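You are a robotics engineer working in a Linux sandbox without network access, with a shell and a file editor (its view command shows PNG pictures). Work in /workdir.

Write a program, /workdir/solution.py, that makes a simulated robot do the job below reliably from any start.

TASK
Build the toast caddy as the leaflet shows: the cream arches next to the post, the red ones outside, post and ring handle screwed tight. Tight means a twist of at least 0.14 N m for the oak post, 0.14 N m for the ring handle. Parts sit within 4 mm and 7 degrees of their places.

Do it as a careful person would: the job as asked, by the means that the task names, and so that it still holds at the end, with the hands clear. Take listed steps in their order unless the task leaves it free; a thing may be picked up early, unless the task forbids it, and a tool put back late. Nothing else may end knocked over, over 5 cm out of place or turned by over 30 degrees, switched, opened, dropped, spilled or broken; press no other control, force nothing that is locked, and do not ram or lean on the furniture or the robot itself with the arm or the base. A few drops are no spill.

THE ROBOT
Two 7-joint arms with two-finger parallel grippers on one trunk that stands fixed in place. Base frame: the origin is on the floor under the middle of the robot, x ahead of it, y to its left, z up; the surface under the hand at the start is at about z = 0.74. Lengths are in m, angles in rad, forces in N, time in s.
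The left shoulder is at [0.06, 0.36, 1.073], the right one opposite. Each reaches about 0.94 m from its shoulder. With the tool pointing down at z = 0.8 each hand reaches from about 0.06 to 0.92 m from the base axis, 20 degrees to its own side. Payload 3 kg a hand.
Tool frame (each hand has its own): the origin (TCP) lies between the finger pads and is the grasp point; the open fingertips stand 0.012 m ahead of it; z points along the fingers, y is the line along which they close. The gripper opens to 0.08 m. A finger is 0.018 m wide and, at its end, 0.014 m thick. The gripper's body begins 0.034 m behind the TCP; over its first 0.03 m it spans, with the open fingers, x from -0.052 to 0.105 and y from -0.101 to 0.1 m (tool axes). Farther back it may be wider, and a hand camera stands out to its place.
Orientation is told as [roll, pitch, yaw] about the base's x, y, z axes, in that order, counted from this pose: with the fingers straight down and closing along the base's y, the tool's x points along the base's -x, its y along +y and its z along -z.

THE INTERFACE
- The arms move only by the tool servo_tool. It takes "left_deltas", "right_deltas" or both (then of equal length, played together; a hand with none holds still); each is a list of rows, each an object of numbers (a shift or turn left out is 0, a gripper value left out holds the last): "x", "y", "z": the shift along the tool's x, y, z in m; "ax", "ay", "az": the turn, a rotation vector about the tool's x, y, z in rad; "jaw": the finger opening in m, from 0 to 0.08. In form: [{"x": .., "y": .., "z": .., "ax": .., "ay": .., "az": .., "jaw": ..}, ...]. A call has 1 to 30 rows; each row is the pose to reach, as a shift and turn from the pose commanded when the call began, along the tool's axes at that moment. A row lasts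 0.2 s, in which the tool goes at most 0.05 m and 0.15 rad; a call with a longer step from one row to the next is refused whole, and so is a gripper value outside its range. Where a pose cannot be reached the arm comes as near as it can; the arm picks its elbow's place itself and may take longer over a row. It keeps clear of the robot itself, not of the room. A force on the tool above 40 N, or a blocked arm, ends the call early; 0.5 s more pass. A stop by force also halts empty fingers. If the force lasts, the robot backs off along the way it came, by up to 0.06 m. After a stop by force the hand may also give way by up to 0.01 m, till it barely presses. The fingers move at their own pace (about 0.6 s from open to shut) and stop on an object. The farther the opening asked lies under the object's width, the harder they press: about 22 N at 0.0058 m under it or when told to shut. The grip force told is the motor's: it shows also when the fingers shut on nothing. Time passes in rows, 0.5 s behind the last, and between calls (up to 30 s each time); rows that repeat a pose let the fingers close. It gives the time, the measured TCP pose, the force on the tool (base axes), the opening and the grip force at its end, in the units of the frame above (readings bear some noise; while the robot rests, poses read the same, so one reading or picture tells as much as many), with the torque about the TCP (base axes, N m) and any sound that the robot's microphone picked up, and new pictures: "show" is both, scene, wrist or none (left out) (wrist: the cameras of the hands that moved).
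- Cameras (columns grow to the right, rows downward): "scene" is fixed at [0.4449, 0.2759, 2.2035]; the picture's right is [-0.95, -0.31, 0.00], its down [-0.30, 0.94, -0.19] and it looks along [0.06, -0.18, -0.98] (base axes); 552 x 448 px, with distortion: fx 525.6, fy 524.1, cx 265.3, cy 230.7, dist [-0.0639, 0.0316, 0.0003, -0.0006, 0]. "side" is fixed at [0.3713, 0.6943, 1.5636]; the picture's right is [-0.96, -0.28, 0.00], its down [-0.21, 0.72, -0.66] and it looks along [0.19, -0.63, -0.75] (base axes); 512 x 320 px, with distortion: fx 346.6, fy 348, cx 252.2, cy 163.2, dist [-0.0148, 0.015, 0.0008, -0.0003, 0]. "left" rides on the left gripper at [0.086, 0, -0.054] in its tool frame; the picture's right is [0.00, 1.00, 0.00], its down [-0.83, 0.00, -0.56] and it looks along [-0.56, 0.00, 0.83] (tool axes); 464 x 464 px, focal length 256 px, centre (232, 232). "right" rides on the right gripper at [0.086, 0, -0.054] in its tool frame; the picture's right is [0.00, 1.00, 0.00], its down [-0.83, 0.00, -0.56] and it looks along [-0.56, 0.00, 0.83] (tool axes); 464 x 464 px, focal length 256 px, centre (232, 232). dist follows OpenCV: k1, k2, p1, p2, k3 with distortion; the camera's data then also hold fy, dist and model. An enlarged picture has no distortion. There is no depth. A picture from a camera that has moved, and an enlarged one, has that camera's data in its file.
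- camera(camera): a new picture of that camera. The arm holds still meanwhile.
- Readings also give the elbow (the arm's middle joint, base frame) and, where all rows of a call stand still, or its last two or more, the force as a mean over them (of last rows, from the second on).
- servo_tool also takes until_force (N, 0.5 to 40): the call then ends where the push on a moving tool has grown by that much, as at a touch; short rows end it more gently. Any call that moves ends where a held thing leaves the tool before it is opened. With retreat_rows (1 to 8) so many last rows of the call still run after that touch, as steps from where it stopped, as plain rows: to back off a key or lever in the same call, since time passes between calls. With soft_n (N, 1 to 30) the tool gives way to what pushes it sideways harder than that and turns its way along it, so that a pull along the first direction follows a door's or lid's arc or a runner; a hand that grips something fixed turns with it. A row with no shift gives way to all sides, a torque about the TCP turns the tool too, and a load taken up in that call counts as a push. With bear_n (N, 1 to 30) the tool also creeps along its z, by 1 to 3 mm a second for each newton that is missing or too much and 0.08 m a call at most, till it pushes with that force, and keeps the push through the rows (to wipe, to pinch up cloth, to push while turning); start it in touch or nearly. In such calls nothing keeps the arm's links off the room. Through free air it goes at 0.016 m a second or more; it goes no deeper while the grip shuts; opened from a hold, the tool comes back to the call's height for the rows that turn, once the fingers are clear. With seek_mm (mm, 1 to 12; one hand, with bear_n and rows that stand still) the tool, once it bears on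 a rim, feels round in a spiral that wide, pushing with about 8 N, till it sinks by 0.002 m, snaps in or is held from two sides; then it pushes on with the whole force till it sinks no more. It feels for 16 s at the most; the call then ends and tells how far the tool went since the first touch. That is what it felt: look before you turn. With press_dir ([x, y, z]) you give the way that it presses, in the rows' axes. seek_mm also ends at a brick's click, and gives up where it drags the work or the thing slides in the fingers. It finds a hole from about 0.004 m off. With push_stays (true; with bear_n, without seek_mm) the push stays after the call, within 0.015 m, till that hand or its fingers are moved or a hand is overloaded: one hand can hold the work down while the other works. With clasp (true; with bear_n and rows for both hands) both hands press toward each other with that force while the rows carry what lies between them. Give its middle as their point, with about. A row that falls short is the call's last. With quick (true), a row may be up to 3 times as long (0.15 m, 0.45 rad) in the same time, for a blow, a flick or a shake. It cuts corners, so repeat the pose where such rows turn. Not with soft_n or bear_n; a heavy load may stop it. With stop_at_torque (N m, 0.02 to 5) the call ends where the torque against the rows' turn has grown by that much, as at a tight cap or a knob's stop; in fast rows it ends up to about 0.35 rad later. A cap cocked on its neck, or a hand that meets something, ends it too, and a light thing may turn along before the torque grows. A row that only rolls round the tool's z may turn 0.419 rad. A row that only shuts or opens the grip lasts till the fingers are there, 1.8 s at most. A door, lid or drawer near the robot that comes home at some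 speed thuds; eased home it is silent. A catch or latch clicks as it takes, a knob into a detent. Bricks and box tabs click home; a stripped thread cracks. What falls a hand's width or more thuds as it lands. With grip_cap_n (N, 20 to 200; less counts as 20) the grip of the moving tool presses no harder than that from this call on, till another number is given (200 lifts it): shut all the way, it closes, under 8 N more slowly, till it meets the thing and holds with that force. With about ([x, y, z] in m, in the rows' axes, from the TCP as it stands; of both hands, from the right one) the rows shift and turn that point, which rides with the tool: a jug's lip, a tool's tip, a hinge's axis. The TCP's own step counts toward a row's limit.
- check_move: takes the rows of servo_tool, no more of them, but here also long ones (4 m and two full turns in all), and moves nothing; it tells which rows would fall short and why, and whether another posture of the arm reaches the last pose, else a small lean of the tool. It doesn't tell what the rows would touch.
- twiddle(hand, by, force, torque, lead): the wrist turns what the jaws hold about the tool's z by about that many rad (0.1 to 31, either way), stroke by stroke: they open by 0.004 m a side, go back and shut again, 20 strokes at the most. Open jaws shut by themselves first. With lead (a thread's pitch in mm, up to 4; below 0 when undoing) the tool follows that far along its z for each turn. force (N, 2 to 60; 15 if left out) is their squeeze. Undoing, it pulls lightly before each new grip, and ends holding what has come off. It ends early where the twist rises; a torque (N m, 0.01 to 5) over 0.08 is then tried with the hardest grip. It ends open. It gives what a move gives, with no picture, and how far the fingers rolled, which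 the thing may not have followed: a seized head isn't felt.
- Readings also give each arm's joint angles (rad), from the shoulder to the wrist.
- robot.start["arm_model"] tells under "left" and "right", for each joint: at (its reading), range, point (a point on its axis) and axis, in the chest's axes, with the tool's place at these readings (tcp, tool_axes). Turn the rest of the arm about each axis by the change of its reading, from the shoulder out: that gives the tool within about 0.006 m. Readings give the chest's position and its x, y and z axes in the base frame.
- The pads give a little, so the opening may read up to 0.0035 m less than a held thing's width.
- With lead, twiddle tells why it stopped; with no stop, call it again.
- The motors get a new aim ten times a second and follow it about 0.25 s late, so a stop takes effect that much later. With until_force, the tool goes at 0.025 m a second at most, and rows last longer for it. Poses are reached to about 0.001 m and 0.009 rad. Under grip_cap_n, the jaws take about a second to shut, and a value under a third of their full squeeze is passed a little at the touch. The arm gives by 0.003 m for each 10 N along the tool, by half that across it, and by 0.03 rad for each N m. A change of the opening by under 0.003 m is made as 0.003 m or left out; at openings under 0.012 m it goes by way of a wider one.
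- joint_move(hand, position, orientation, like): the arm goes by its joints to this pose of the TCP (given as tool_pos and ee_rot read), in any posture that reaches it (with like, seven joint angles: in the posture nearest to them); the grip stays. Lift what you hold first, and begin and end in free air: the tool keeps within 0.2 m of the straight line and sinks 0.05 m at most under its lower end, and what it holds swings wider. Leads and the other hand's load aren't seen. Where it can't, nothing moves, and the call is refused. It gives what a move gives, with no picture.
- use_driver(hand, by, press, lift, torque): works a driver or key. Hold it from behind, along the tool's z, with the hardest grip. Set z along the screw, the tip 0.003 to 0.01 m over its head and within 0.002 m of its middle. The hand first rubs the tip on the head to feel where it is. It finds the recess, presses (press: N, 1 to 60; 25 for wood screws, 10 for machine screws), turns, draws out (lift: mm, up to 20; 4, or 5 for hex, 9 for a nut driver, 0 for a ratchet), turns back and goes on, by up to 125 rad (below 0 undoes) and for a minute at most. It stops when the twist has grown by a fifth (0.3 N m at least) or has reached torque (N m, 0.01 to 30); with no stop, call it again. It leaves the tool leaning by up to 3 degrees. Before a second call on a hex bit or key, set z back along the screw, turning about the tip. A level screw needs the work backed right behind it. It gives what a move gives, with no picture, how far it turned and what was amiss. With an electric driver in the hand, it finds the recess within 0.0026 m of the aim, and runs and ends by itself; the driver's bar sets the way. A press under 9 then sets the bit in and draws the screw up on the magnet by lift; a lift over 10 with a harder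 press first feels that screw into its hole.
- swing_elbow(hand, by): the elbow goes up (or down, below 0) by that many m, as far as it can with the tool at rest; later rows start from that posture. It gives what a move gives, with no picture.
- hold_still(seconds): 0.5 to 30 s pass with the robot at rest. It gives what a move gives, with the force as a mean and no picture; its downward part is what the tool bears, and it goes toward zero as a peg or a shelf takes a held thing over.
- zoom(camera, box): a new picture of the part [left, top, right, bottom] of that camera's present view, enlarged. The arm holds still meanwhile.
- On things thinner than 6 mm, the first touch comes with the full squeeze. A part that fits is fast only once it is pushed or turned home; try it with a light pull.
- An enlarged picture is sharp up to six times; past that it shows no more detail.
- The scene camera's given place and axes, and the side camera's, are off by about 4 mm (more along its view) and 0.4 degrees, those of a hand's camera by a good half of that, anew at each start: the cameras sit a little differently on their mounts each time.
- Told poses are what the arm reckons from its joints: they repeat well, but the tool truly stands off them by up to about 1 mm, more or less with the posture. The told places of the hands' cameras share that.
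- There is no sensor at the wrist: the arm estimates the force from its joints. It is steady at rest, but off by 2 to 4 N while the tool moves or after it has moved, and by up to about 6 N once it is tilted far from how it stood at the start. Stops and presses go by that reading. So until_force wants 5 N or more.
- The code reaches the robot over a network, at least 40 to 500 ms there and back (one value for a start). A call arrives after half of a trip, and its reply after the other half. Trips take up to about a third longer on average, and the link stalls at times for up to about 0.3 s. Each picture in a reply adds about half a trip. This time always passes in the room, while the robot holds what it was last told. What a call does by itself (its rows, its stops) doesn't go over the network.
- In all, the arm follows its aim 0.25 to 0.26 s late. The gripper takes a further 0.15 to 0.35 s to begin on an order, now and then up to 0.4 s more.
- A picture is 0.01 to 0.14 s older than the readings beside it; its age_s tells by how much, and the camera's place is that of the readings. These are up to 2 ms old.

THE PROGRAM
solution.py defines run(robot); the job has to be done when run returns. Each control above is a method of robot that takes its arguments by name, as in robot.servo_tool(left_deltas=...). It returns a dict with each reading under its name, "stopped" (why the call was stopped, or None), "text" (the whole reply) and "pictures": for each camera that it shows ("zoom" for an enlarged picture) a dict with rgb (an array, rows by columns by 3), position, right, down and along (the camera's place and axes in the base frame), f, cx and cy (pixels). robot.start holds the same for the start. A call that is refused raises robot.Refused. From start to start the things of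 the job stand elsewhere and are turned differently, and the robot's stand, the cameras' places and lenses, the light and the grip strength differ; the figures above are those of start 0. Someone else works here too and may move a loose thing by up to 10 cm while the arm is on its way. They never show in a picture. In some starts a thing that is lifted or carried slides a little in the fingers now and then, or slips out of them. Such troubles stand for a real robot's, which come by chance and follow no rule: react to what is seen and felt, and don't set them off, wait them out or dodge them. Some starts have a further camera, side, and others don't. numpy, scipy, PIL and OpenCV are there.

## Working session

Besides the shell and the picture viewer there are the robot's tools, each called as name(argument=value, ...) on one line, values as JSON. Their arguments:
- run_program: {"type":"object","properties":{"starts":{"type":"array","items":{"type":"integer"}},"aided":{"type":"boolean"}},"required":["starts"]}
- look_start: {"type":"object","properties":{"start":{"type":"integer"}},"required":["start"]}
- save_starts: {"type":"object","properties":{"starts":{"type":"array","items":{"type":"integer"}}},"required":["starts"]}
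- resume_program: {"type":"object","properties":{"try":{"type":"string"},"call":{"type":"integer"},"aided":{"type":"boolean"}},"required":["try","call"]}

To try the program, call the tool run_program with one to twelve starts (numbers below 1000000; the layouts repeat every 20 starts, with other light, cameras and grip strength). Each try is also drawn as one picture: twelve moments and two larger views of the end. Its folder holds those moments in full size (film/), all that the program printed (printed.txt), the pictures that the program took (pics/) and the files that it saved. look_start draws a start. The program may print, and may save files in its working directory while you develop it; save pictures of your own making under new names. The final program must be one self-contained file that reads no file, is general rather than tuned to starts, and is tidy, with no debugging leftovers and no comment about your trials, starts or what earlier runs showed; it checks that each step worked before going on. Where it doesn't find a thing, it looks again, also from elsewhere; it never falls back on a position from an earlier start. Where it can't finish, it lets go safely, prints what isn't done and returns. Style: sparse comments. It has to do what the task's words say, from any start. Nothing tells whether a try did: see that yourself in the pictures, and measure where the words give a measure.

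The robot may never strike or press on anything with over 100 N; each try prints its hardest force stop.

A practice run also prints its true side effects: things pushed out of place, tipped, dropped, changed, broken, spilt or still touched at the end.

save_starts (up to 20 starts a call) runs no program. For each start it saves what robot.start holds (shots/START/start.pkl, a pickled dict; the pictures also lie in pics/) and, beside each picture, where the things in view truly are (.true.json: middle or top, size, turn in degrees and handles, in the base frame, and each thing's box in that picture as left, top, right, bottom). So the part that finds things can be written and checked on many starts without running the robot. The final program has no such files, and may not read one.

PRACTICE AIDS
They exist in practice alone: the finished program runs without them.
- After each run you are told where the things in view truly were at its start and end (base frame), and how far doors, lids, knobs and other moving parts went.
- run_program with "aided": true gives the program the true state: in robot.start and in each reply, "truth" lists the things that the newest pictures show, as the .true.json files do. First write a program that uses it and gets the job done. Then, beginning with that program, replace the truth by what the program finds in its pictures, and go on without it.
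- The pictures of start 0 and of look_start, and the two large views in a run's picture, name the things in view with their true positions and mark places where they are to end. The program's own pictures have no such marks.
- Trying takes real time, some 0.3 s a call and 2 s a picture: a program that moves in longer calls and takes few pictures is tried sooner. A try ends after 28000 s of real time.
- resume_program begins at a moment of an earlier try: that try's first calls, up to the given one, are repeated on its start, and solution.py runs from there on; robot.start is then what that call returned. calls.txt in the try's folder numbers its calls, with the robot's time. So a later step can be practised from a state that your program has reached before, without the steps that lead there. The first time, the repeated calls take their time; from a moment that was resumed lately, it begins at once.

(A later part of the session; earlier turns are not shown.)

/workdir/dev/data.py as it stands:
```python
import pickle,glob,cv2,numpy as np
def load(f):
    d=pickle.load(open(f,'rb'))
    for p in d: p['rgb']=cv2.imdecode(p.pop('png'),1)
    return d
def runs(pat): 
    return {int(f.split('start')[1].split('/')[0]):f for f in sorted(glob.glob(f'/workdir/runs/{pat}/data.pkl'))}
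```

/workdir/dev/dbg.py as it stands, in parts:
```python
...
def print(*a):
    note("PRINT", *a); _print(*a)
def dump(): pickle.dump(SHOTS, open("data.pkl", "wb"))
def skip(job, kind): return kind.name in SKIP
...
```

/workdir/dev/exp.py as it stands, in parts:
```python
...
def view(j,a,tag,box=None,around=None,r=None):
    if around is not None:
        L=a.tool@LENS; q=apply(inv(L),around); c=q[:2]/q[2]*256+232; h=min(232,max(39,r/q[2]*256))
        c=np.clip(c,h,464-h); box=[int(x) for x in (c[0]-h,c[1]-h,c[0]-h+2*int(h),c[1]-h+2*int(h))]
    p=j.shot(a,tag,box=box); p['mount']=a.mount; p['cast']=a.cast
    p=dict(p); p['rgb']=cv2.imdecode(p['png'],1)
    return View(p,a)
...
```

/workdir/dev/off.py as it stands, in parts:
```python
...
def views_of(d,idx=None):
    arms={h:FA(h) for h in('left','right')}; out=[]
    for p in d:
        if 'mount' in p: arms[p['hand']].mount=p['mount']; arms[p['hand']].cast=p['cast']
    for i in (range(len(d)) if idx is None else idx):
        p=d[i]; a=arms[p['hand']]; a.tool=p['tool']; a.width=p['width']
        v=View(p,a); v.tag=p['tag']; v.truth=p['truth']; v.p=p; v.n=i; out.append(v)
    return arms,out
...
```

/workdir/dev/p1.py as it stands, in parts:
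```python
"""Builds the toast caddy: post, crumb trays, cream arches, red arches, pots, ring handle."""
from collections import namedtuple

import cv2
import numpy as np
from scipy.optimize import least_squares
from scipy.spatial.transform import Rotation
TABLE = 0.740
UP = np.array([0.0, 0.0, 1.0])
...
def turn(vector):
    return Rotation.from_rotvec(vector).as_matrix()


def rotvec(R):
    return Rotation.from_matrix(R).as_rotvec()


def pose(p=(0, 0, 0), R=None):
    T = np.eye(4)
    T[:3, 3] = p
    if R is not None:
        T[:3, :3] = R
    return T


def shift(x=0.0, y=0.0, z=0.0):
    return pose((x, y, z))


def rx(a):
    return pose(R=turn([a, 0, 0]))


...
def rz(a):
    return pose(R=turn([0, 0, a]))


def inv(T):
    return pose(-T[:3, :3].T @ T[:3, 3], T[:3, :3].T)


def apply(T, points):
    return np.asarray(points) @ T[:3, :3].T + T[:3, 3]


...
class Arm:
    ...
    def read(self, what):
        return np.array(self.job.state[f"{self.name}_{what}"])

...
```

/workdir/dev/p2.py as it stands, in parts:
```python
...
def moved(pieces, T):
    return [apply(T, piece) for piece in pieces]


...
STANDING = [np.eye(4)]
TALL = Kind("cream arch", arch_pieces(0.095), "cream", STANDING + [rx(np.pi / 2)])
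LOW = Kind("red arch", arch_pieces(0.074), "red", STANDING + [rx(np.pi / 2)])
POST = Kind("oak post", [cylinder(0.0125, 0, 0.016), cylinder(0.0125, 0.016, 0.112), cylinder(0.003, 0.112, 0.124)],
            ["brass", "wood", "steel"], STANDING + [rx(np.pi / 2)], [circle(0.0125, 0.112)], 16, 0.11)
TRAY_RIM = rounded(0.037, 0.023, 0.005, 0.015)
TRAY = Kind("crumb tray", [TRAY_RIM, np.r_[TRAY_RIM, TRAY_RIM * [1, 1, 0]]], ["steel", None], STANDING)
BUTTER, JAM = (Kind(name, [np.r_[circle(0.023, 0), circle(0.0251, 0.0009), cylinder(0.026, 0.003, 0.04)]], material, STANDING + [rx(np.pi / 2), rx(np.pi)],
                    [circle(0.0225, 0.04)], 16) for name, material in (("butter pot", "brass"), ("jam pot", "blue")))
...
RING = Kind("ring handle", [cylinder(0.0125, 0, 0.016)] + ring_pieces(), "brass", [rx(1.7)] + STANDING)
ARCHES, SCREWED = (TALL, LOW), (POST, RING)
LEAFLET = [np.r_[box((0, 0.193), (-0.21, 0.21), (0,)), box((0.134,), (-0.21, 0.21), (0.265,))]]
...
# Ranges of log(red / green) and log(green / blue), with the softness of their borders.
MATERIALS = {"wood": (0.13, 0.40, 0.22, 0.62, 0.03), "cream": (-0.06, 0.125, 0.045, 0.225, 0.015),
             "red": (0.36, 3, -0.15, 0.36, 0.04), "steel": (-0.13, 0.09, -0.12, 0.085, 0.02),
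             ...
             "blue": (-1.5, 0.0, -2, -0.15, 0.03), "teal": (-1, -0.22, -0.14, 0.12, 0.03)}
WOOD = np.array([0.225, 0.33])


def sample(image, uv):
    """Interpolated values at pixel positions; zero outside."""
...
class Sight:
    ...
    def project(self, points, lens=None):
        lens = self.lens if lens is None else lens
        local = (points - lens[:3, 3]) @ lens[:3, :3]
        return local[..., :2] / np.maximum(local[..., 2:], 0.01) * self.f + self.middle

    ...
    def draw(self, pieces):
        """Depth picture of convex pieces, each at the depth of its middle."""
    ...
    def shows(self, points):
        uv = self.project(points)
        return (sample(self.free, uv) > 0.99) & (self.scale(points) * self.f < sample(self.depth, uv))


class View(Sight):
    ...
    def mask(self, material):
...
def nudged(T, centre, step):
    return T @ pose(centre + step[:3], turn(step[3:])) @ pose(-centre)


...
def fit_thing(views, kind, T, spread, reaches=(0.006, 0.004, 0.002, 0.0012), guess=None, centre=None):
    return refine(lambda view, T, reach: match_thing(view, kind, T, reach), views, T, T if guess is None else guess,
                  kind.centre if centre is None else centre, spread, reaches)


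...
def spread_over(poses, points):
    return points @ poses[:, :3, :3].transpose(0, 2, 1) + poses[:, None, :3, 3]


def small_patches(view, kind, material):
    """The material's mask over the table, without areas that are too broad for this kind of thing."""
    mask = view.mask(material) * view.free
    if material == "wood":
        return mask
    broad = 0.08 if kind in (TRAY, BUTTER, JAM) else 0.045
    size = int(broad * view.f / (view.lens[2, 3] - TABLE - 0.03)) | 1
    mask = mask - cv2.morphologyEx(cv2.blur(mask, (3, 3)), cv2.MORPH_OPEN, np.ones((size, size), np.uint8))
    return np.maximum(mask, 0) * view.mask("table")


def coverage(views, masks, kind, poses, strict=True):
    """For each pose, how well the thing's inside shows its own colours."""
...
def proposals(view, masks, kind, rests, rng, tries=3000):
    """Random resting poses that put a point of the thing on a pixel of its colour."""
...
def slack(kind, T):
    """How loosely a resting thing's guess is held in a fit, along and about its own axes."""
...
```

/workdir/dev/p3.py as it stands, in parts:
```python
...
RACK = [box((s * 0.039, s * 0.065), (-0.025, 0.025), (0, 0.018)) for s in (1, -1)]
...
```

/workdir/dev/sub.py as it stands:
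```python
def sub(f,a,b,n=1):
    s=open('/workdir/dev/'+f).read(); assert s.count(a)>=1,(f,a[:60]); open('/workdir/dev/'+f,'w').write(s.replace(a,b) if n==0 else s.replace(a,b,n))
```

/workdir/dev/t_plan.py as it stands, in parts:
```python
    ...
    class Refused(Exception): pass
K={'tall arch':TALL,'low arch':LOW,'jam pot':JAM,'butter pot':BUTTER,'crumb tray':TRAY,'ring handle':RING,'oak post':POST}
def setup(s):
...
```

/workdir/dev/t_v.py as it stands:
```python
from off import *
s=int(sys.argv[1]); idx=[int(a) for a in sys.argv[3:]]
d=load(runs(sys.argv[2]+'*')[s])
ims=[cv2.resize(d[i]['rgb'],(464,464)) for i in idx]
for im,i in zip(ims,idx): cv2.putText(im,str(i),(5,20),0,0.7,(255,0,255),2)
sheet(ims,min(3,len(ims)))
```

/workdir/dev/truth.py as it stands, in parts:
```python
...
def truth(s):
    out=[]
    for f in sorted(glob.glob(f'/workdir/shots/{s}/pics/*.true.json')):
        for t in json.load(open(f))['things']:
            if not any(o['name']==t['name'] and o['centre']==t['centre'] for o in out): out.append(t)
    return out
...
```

View /workdir/dev/m.png

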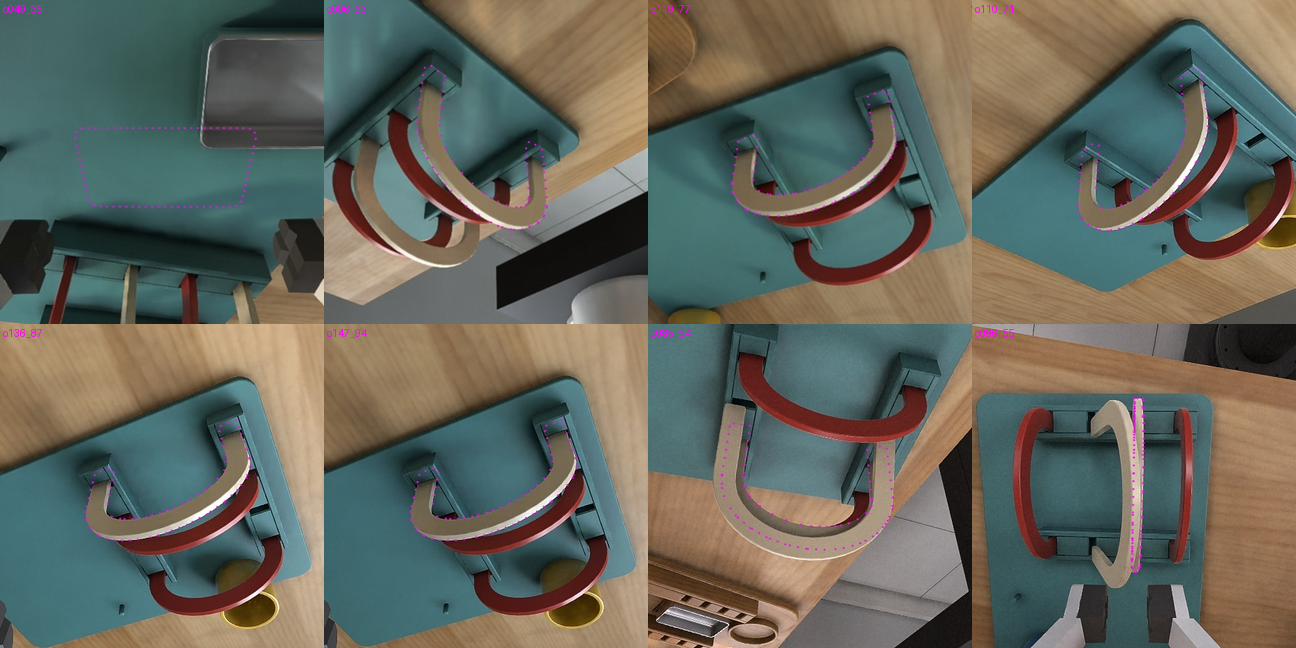

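```bash
cd /workdir/dev; cat truth.py; cat t_stock.py; cat > t_cream.py <<'E'
from off import *
from truth import truth
rows=[]
for s,f in runs('014*').items():
    d=load(f); arms,vs=views_of(d)
    tr=truth(s%20)
    things=[]
    for t in tr:
        if t['name'] in('tall arch','low arch'):
            k=TALL if t['name']=='tall arch' else LOW
            things.append((k,shift(t['centre'][0],t['centre'][1],.748)@rz(np.radians(t['yaw'])+np.pi/2)))
    log=open(f.replace('data.pkl','log.txt')).read()
    idx=list(range(6))+[int(m) for m in re.findall(r'chose \w+ cream.*\n.* see .*#(\d+)\n',log)]
    for i in idx:
        v=vs[i]
        for k,T in things:
            if k is not TALL: continue
            if i>5 and np.abs(v.project(apply(T,k.centre))-v.middle).max()>60: continue
            me=v.draw(moved(k.pieces,T)); rest=v.draw([p for k2,T2 in things if T2 is not T for p in moved(k2.pieces,T2)]+moved(RACK,T))
            m=cv2.erode(np.uint8((me<rest)&(v.free>0)),np.ones((3,3) if i<6 else (7,7),np.uint8))>0
            if m.sum()<30: continue
            t=v.tint[m]-v.arm.cast
            w=v.tint[v.mask('wood')*v.free>.5]-v.arm.cast
            rows.append((s,i,m.sum(),*np.percentile(t[:,0],[25,50,75]),*np.percentile(t[:,1],[25,50,75]),v.mask('cream')[m].mean(),*(np.percentile(w,10,axis=0) if len(w) else (0,0)),*(np.median(w,axis=0) if len(w) else (0,0))))
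R=np.array(rows)
print(len(R)); R=R[np.argsort(R[:,9])]
np.set_printoptions(precision=2)
print(R[:28]); print(np.percentile(R[:,[4,7]],[0,5,25,50,75,95],axis=0))
E
python t_cream.py
```

```text
import json,glob,pickle,numpy as np
def truth(s):
    out=[]
    for f in sorted(glob.glob(f'/workdir/shots/{s}/pics/*.true.json')):
        for t in json.load(open(f))['things']:
            if not any(o['name']==t['name'] and o['centre']==t['centre'] for o in out): out.append(t)
    return out
if __name__=='__main__':
    for s in range(20):
        d=pickle.load(open(f'/workdir/shots/{s}/start.pkl','rb'))
        print('==',s,list(d['pictures']),d['left_tool_pos'],d['right_tool_pos'],d['chest position'], d['pictures']['scene']['position'])
        for t in sorted(truth(s),key=lambda t:(t['name'],t['centre'][1])):
            if 'arch' in t['name'] and s>2: continue
            print('  ',t['name'][:12],t['centre'],t['size'] if s<2 or 'base' in t['name'] else '',t['yaw'],t['tilt'],t['foot_top_z'],{k:v for k,v in t.items() if k not in('name','centre','size','yaw','tilt','foot_top_z','box')} or '')
from t_plan import *
import multiprocessing as mp
def one(a):
    s,f=a; j=setup(s%20); tr=j.loose; d=load(f); arms,vs=views_of(d,range(6)); t0=time.time()
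    j.leaflet=find_leaflet(vs); j.take_stock(vs); out=[]
    for k,n in NEEDED.items():
        got=[p for p in j.loose if p.kind is k]
        e=[min([np.linalg.norm(g.centre-p.centre)*1e3 for g in got]+[999]) for p in tr if p.kind is k]
        out.append(k.name[:3]+':'+','.join(f'{x:.0f}' for x in e))
        if k is TRAY: out.append('tilt'+','.join(f'{np.degrees(np.arccos(g.T[2,2])):.0f}' for g in got))
    return f'{s} '+' '.join(out)+f' {time.time()-t0:.0f}s'
if __name__=='__main__':
    R_={}
    for p in sys.argv[1:]: R_.update(runs(p))
    for r in mp.Pool(2).imap(one,R_.items()): print(r,flush=True)
164
[[   36.      57.    6939.       0.16     0.46     0.94     0.08     0.14     0.2      0.01     0.17     0.24     0.22     0.31]
 [   39.      99.    7428.      -0.29     0.18     0.58    -0.01     0.16     0.23     0.01     0.16     0.23     0.21     0.29]
 [   30.      61.    7342.       0.11     0.23     0.9      0.05     0.15     0.19     0.07     0.16     0.23     0.2      0.27]
 [   31.      57.    9836.      -0.49    -0.48    -0.44    -0.04    -0.02    -0.01     0.07     0.17     0.28     0.2      0.31]
 [   33.      56.    8394.      -0.44    -0.43     0.07    -0.02    -0.       0.18     0.08     0.19     0.27     0.22     0.32]
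 [   22.      63.    9117.      -0.35    -0.33    -0.3     -0.02    -0.01     0.       0.09     0.16     0.23     0.21     0.27]
 [   38.     112.    9574.      -0.39    -0.36     0.04    -0.03    -0.01     0.06     0.09     0.16     0.23     0.19     0.25]
 [   33.      77.    9129.       0.11     0.15     0.17     0.22     0.25     0.26     0.13     0.16     0.24     0.2      0.29]
 [   33.      84.    9001.       0.11     0.15     0.17     0.23     0.25     0.26     0.13     0.16     0.25     0.2      0.28]
 [   33.      63.    8907.       0.1      0.15     0.16     0.22     0.24     0.25     0.17     0.16     0.24     0.19     0.27]
 [   31.      71.    9223.       0.07     0.14     0.15     0.18     0.25     0.26     0.21     0.16     0.25     0.21     0.31]
 [   31.     108.    8720.       0.08     0.13     0.14     0.21     0.25     0.26     0.23     0.16     0.24     0.2      0.31]
 [   31.     115.    8767.       0.08     0.13     0.14     0.2      0.25     0.26     0.24     0.16     0.24     0.2      0.31]
 [   31.      87.    8686.       0.07     0.13     0.14     0.19     0.24     0.25     0.25     0.16     0.24     0.19     0.3 ]
 [   31.      94.    8823.       0.07     0.13     0.14     0.19     0.24     0.25     0.26     0.16     0.24     0.19     0.3 ]
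 [   31.     122.    8780.       0.06     0.13     0.14     0.18     0.24     0.26     0.27     0.16     0.24     0.2      0.31]
 [   38.     159.    8674.       0.09     0.13     0.14     0.19     0.24     0.25     0.31     0.14     0.24     0.22     0.31]
 [   31.     101.    9310.       0.04     0.12     0.13     0.13     0.23     0.25     0.32     0.16     0.25     0.21     0.31]
 [   38.      91.   10878.      -0.34    -0.26     0.06    -0.02     0.01     0.16     0.34     0.16     0.23     0.21     0.29]
 [   38.      84.    8592.       0.09     0.13     0.14     0.19     0.23     0.25     0.35     0.14     0.24     0.22     0.31]
 [   33.       2.    1519.       0.07     0.13     0.16     0.13     0.18     0.2      0.39     0.18     0.28     0.23     0.34]
 [   31.       5.     442.      -0.33     0.05     0.1      0.03     0.17     0.23     0.39     0.18     0.28     0.23     0.33]
 [   38.      68.   10831.      -0.32     0.01     0.08    -0.02     0.11     0.16     0.42     0.16     0.23     0.21     0.28]
 [   22.      49.    8563.       0.08     0.11     0.13     0.19     0.22     0.23     0.45     0.17     0.26     0.21     0.3 ]
 [   39.       5.     308.      -0.37     0.       0.08     0.03     0.15     0.2      0.47     0.18     0.29     0.24     0.35]
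 [   30.      40.    9271.       0.08     0.12     0.13     0.18     0.21     0.22     0.49     0.16     0.24     0.2      0.28]
 [   38.       5.     518.      -0.18     0.07     0.11     0.09     0.18     0.21     0.52     0.19     0.29     0.24     0.35]
 [   38.       1.    1534.       0.09     0.12     0.13     0.19     0.22     0.23     0.56     0.19     0.27     0.22     0.33]]
[[-0.48 -0.02]
 [ 0.    0.09]
 [ 0.03  0.11]
 [ 0.05  0.14]
 [ 0.07  0.17]
 [ 0.13  0.24]]
```

```bash
cd /workdir/dev
grep -h -c "leant" ../runs/01[34]*/log.txt | tr '\n' ' '; grep -n -E "t8(3[5-9]|6[3-6])" ../runs/014_start39/log.txt | cut -c1-420 | grep REPLY; grep -n " 86[3-6]\." ../runs/014_start39/calls.txt | cut -c1-200 | head; head -5 ../runs/014_start39/calls.txt | cut -c1-200; python - <<'E'
from off import *
d=load(runs('014*')[39])
for i in (154,155): print(d[i]['hand'],d[i]['tool'])
E
cat t_plan.py; python t_v.py 39 014 154 155 131 132; python -c "
from truth import truth
for t in truth(19): print(t['name'],t['centre'],t['size'],t['yaw']) if t['name'] in ('toast caddy base',) or 'lea' in t['name'] or 'nap' in t['name'] else 0
print(set(t['name'] for t in truth(19)))"
```

```text
0 0 0 0 0 0 0 0 0 0 0 0 0 1 269:268 t865 REPLY servo_tool the left forearm leant on something, up to 8 N stopped in row 5 (left hand): the force on the tool passed its limit at 48 N (the readings are from after the stop); the commanded pose is n
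527:527 863.1 s servo_tool
528:528 863.2 s zoom
529:529 863.3 s zoom
530:530 865.0 s servo_tool
531:531 866.1 s servo_tool
532:532 866.9 s servo_tool
533:533 866.9 s zoom
1 1.8 s servo_tool
2 1.9 s camera
3 3.9 s servo_tool
4 3.9 s camera
5 6.0 s servo_tool
left [[-0.91  0.41 -0.09  0.68]
 [ 0.41  0.91  0.03  0.03]
 [ 0.1  -0.01 -1.    0.86]
 [ 0.    0.    0.    1.  ]]
right [[-0.69 -0.7   0.17  0.53]
 [-0.68  0.71  0.18 -0.06]
 [-0.25  0.   -0.97  1.03]
 [ 0.    0.    0.    1.  ]]
from off import *
from truth import truth
import pickle
class R:
    class Refused(Exception): pass
K={'tall arch':TALL,'low arch':LOW,'jam pot':JAM,'butter pot':BUTTER,'crumb tray':TRAY,'ring handle':RING,'oak post':POST}
def setup(s):
    r=R(); r.start=pickle.load(open(f'/workdir/shots/{s}/start.pkl','rb')); j=Job(r)
    for t in truth(s):
        c=np.array(t['centre']); Y=rz(np.radians(t['yaw']))
        if 'base' in t['name']: j.base=pose(c-[0,0,.015])@Y
        elif 'leaflet' in t['name']: j.leaflet=pose([*c[:2],TABLE])@Y@rz(np.pi/2)@shift(-.0965)
        elif t['name'] in K:
            k=K[t['name']]
            if k in (TALL,LOW): Y=Y@rz(np.pi/2)
            if k is RING: Y=Y@rx(np.radians(t['tilt']))
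            j.loose.append(Part(k,pose(c)@Y@pose(-k.centre)))
    j.racks=[p.T for p in j.loose if p.kind in(TALL,LOW)]
    return j
if __name__=='__main__':
  for s in (map(int,sys.argv[1:]) if sys.argv[1:] else range(20)):
    j=setup(s); t0=time.time(); e,r=j.far_end(); out=[f'{r:.3f}']
    if r>REACH+.005: j.base=j.base@shift(-e*min((r-REACH)/.85,.09))
    for kind,place in j.steps():
        opts=[(plan,arm,part) for part in j.loose if part.kind is kind for arm in j.arms if part.centre[1]*arm.side>-.15 for plan in j.plans(arm,part,place)[:6]]
        goal=(j.base@place)[:3,3]; opts.sort(key=lambda o:np.linalg.norm(goal-o[1].points[0])-o[0].score)
        if not opts: out.append(kind.name[:4]+' NONE'); part=next(p for p in j.loose if p.kind is kind)
        else:
            plan,arm,part=opts[0]; gi=[g is plan.grasp for g in GRASPS[kind]].index(True)
            ex='' if plan.fits else f'x{len(j.exchanges(arm,part,inv(plan.pick),plan.grasp.width,place))}'
            if kind in(TRAY,RING,JAM,BUTTER) or plan.score<3.3: out.append(f'{kind.name[:2]}{arm.name[0].upper()}{gi}:{plan.score:.1f}{ex}')
        j.loose.remove(part); j.fitted.append((kind,place))
    print(s,' '.join(out),f'{time.time()-t0:.0f}s',flush=True)
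toast caddy base [0.598, -0.044, 0.755] [0.376, 0.136, 0.03] -113.0
{'tall arch', 'ring handle', 'toast caddy base', 'oak post', 'teal drying board', 'butter pot', 'jam pot', 'low arch', 'crumb tray'}
```

View /workdir/runs/014_start39/film.png

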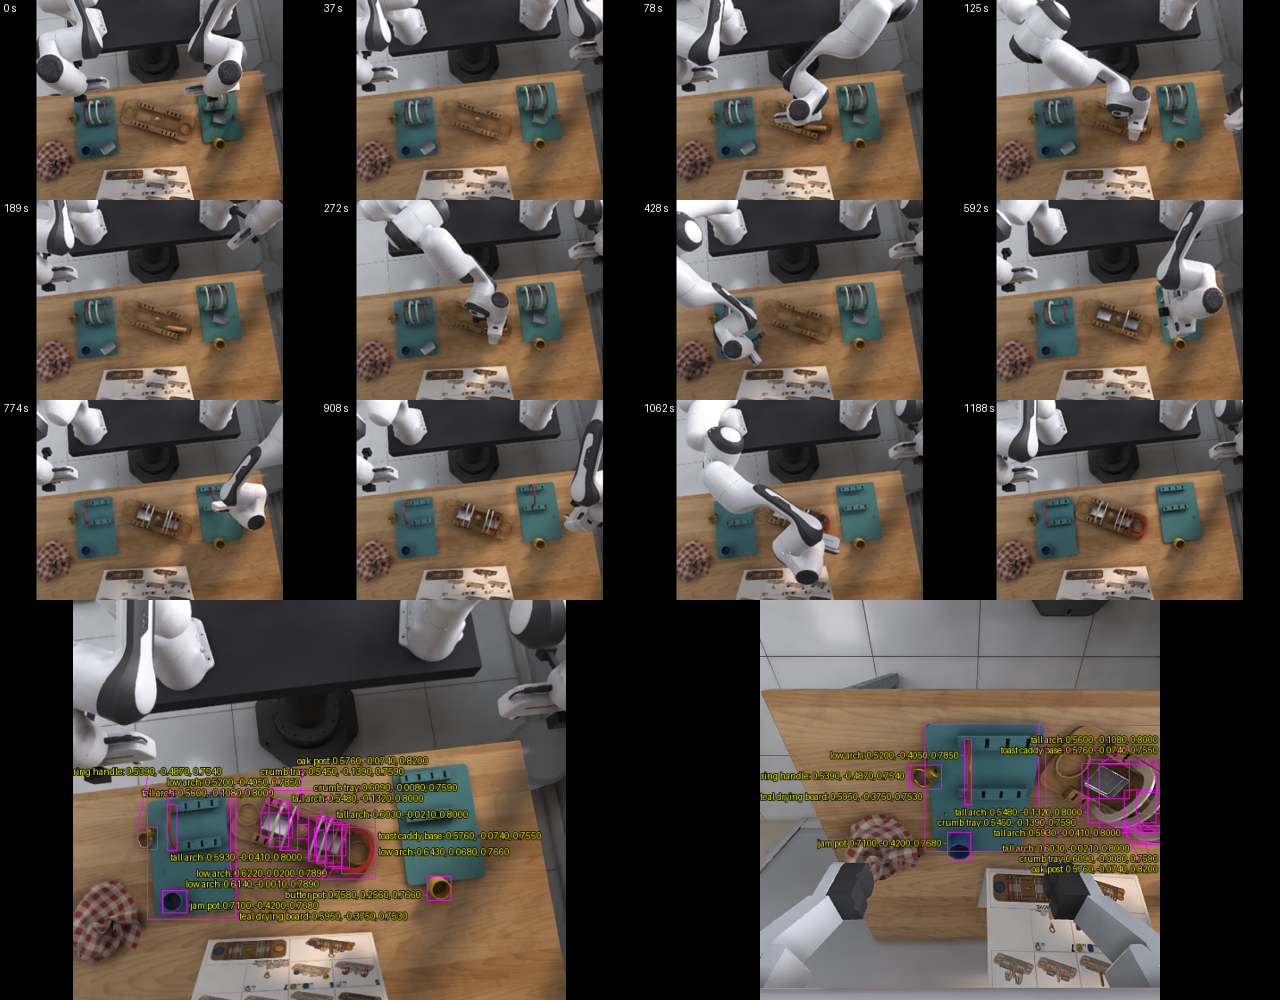

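```bash
cd /workdir/dev; mkdir -p bak14; cp p1.py p2.py p3.py p4.py dbg.py bak14/; cat build.sh sub.py sk.py; grep -n "^def \|^class " p2.py | sed -n '14,60p'
```

```text
#!/bin/bash
cd /workdir/dev
if [ "$1" = final ]; then cat p1.py p2.py p3.py p4.py | grep -v '#D$' > ../solution.py
else cat p1.py p2.py p3.py p4.py dbg.py "$@" > ../solution.py; fi
python -c "
import time; t=time.time(); exec(open('/workdir/solution.py').read()); __import__('sys').stdout.write('ok\n')"
def sub(f,a,b,n=1):
    s=open('/workdir/dev/'+f).read(); assert s.count(a)>=1,(f,a[:60]); open('/workdir/dev/'+f,'w').write(s.replace(a,b) if n==0 else s.replace(a,b,n))
SKIP=("crumb tray","cream arch","red arch","butter pot","jam pot")
154:class Sight:
201:class View(Sight):
229:def outline(view, kind, T):
253:def strongest(response, offsets, reach):
262:def probe(view, world, normals, reach):
269:def slope(image, uv, normals):
275:class Match:
287:def match_thing(view, kind, T, reach):
301:def match_base(view, T, reach):
317:def nudged(T, centre, step):
321:def refine(matcher, views, T, guess, centre, spread, reaches):
349:def fit_base(views, T, spread=(0.005, 0.005, 0.001, 0.002, 0.002, 0.03), reaches=(0.004, 0.002, 0.0012, 0.001)):
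353:def fit_thing(views, kind, T, spread, reaches=(0.006, 0.004, 0.002, 0.0012), guess=None, centre=None):
358:def find_base(views):
386:def calibrate(views, base):
406:def find_leaflet(views):
433:def turns_about(axis, angles):
439:def spread_over(poses, points):
443:def small_patches(view, kind, material):
454:def coverage(views, masks, kind, poses, strict=True):
468:def proposals(view, masks, kind, rests, rng, tries=3000):
481:def find(views, kind, rests, count):
512:def track(views, kind, guess, spread, centre=None):
530:def slack(kind, T):
```

```bash
cd /workdir/dev; grep -h "put down" ../runs/014*/log.txt; python - <<'E'
from sub import sub
s=open('p2.py').read()
i=s.index('def find(views, kind, rests, count):'); j=s.index('def slack(kind, T):')
new='''def climb(marks, poses, centre, spread, sizes, count):
    """Random search round each pose for a better mark; spread is along and about the pose's own axes."""
    rng = np.random.default_rng(2)
    for size in sizes:
        steps = rng.normal(0, size, (len(poses), count, 6)) * spread
        steps[:, 0] = 0
        trials = poses[:, None] @ poses_from(centre + steps[..., :3], steps[..., 3:]) @ pose(-centre)
        score = marks(trials.reshape(-1, 4, 4)).reshape(len(poses), count)
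        poses = trials[np.arange(len(poses)), score.argmax(1)]
    return poses, score.max(1)


def find(views, kind, rests, count):
    """Resting poses at which things of this kind show, best first, each with a mark from 0 to 1."""
    rng = np.random.default_rng(1)
    masks = [{m: small_patches(view, kind, m) for m in kind.samples} for view in views]
    poses = [T for view, own in zip(views, masks) for T in proposals(view, own, kind, rests, rng)]
    if not poses:
        return []
    poses, marks = np.concatenate(poses), partial(coverage, views, masks, kind)
    score, found = marks(poses), []
    for _ in range(2 * count + 3 * len(rests) + 5):
        if score.max() < 0.2:
            break
        T = poses[score.argmax()]
        near = 0.015 if kind in ARCHES and T[2, 2] > 0.9 else 0.022
        score[(np.linalg.norm(poses[:, :3, 3] - T[:3, 3], axis=1) < near) & (np.abs(poses[:, 2, 2] - T[2, 2]) < 0.5)] = 0
        upright = np.abs(T[2, :3]) > 0.8
        T = climb(marks, T[None], kind.centre, np.r_[0.08 * kind.radius * ~upright, 0.2 * upright], (1, 0.6, 0.4, 0.25), 200)[0][0]
        T, share = fit_thing(views, kind, T, slack(kind, T), (0.008, 0.005, 0.003))
        usual = abs(T[2, 2] - rests[0][2, 2]) < 0.6
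        found.append((share * marks(T[None])[0] * (1 if usual else 0.8), T))
    best = []
    for mark, T in sorted(found, key=lambda item: -item[0]):
        if all(np.linalg.norm(apply(T, kind.centre) - apply(other, kind.centre)) > 0.017 for _, other in best):
            best.append((mark, T))
    return best[:count]


def find_fallen(views, kind, near, reach=0.22):
    """Poses of any tilt at which the thing shows, with their marks. Starts from the room that has its colours in all views."""
    rng, cell = np.random.default_rng(3), 0.004
    masks = [{m: small_patches(view, kind, m) for m in kind.samples} for view in views]
    grid = np.mgrid[near[0] - reach:near[0] + reach:cell, near[1] - reach:near[1] + reach:cell, TABLE + 0.002:TABLE + 0.16:cell]
    grid, away = grid.transpose(1, 2, 3, 0), {}
    shown = [view.shows(grid) for view in views]
    for material in (m for m in kind.samples if m != "wood"):
        hit = sum(sample(own[material], view.project(grid)) * s for view, own, s in zip(views, masks, shown))
        filled = hit > np.maximum(0.6 * sum(shown), 1.3)
        if filled.any():
            away[material] = distance_transform_edt(~filled) * cell
    if not away:
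        return []

    def closeness(poses):
        score = 0
        for material, distances in away.items():
            world = spread_over(poses, kind.samples[material][:24])
            cells = np.clip(np.round((world - grid[0, 0, 0]) / cell).astype(int), 0, np.array(distances.shape) - 1)
            score = score + (np.exp(-distances[tuple(cells.T)].T / 0.008) * (world[..., 2] > TABLE - 0.004)).mean(1)
        return score

    count, material = 30000, next(iter(away))
    poses = turns_about(UP, rng.uniform(-np.pi, np.pi, count)) @ rng.choice(kind.rests, count)
    poses = poses @ poses_from(np.zeros((count, 3)), rng.normal(0, 1, (count, 3)) * rng.choice([0.05, 0.4, 1.2], (count, 1)))
    poses[:, :3, 3] = rng.choice(grid[away[material] == 0], count)
    poses = poses @ poses_from(-rng.choice(kind.samples[material], count), np.zeros((count, 3)))
    poses = poses[np.argsort(-closeness(poses))[:300]]
    poses, _ = climb(closeness, poses, kind.centre, FALLEN, (2, 1.5, 1, 0.7), 40)
    marks = partial(coverage, views, masks, kind)
    poses, score = climb(marks, poses, kind.centre, FALLEN, (0.8, 0.5), 20)
    found = []
    for _ in range(12):
        T = poses[score.argmax()]
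        alike = np.abs(poses[:, :3, 2] @ T[:3, 2]) > 0.96
        score[alike & (np.linalg.norm(spread_over(poses, kind.centre[None])[:, 0] - apply(T, kind.centre), axis=1) < 0.012)] = 0
        T = climb(marks, T[None], kind.centre, FALLEN, (0.6, 0.4, 0.25), 150)[0][0]
        for way in [T] + [nudged(T, kind.centre, np.r_[0, 0, 0, np.pi, 0, 0])] * (kind in HOLLOW):
            way, share = fit_thing(views, kind, way, FALLEN, (0.007, 0.005, 0.003, 0.002, 0.0012))
            found.append((share * marks(way[None])[0], way))
    return found


def track(views, kind, guess, spread, centre=None):
    """The pose near a guess at which a thing shows best, with its mark."""
    centre = kind.centre if centre is None else centre
    masks = [{m: view.mask(m) for m in kind.samples} for view in views]

    def marks(poses):
        steps = pose(-centre) @ inv(guess) @ poses @ pose(centre)
        steps = np.c_[steps[:, :3, 3], rotvec(steps[:, :3, :3])] / spread
        return coverage(views, masks, kind, poses, False) - 0.004 * (steps ** 2).sum(1)

    found = []
    for start, trust in ((guess, 1.15), (climb(marks, guess[None], centre, spread, (1.5, 1, 0.6, 0.3), 300)[0][0], 1)):
        T, share = fit_thing(views, kind, start, spread, (0.005, 0.003, 0.002, 0.001, 0.001), guess, centre)
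        mark = share * coverage(views, masks, kind, T[None], False)[0]
        found.append((trust * mark * share, mark, T))
    return max(found, key=lambda item: item[0])[1:]


'''
open('p2.py','w').write(s[:i]+new+s[j:])
sub('p2.py','''def turns_about(axis, angles):
    poses = np.tile(np.eye(4), (len(angles), 1, 1))
    poses[:, :3, :3] = turn(np.outer(angles, axis))
    return poses
''','''def poses_from(shifts, turns):
    poses = np.tile(np.eye(4), (*shifts.shape[:-1], 1, 1))
    poses[..., :3, 3], poses[..., :3, :3] = shifts, turn(turns.reshape(-1, 3)).reshape(*turns.shape, 3)
    return poses


def turns_about(axis, angles):
    return poses_from(np.zeros((len(angles), 3)), np.outer(angles, axis))
''')
sub('p2.py','"cream": (-0.06, 0.125, 0.045, 0.225, 0.015)','"cream": (-0.07, 0.16, 0.045, 0.26, 0.04)')
sub('p2.py','ARCHES, SCREWED = (TALL, LOW), (POST, RING)','ARCHES, SCREWED, HOLLOW = (TALL, LOW), (POST, RING), (TRAY, BUTTER, JAM)')
sub('p2.py','0.08 if kind in (TRAY, BUTTER, JAM) else','0.08 if kind in HOLLOW else')
sub('p2.py','WOOD = np.array([0.225, 0.33])','WOOD = np.array([0.225, 0.33])\nFALLEN = np.r_[[0.005] * 3, [0.1] * 3]')
sub('p2.py','["steel", None], STANDING)','["steel", None], STANDING + [rx(np.pi)])')
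sub('p1.py','from collections import namedtuple\n','from collections import namedtuple\nfrom functools import partial\n')
sub('p1.py','from scipy.optimize','from scipy.ndimage import distance_transform_edt\nfrom scipy.optimize')
E
time python t_stock.py '014*' '013*'
```

```text
48 t248 put down [657.7 356.8 755.7] 45.8
286 t805 put down [519.7 -203.0 785.2] 0
64 t325 put down [568.1 -338.9 795.5] 0
126 t540 put down [579.9 217.9 795.4] 0
34 t214 put down [630.0 -240.0 749.2] 0
51 t286 put down [510.0 60.0 747.7] 0
46 t300 put down [608.1 -261.0 755.6] 45.8
75 t410 put down [508.5 -330.3 795.0] 0
176 t800 put down [501.4 -290.5 795.7] 0
112 t479 put down [540.0 120.0 747.8] 45.8
276 t870 put down [517.7 251.8 785.7] 0
344 t1011 put down [519.5 -406.0 785.1] 0
394 t1101 put down [520.0 -408.4 784.9] 0
22 cre:3,2,2,2 red:2,2,1,2 jam:0 but:3 cru:1,2 tilt1,6 rin:2 oak:2 9s
30 cre:3,2,2,3 red:5,2,1,3 jam:2 but:3 cru:4,3 tilt1,5 rin:2 oak:4 9s
31 cre:2,2,2,2 red:1,1,2,1 jam:1 but:2 cru:3,2 tilt2,13 rin:1 oak:7 9s
33 cre:2,3,2,3 red:2,2,2,2 jam:1 but:2 cru:1,2 tilt3,2 rin:1 oak:2 9s
34 cre:1,2,2,2 red:2,2,2,3 jam:2 but:7 cru:3,3 tilt2,1 rin:2 oak:4 8s
36 cre:2,2,1,2 red:3,3,2,7 jam:3 but:3 cru:4,4 tilt1,4 rin:3 oak:3 9s
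38 cre:1,2,4,4 red:2,2,3,3 jam:3 but:9 cru:3,5 tilt1,3 rin:3 oak:1 9s
39 cre:2,1,1,2 red:3,2,2,1 jam:1 but:2 cru:4,3 tilt0,1 rin:2 oak:2 9s
32 cre:1,1,2,1 red:4,1,1,0 jam:1 but:1 cru:3,2 tilt2,3 rin:1 oak:2 10s
real	0m47.887s
user	1m22.900s
sys	0m2.708s
```

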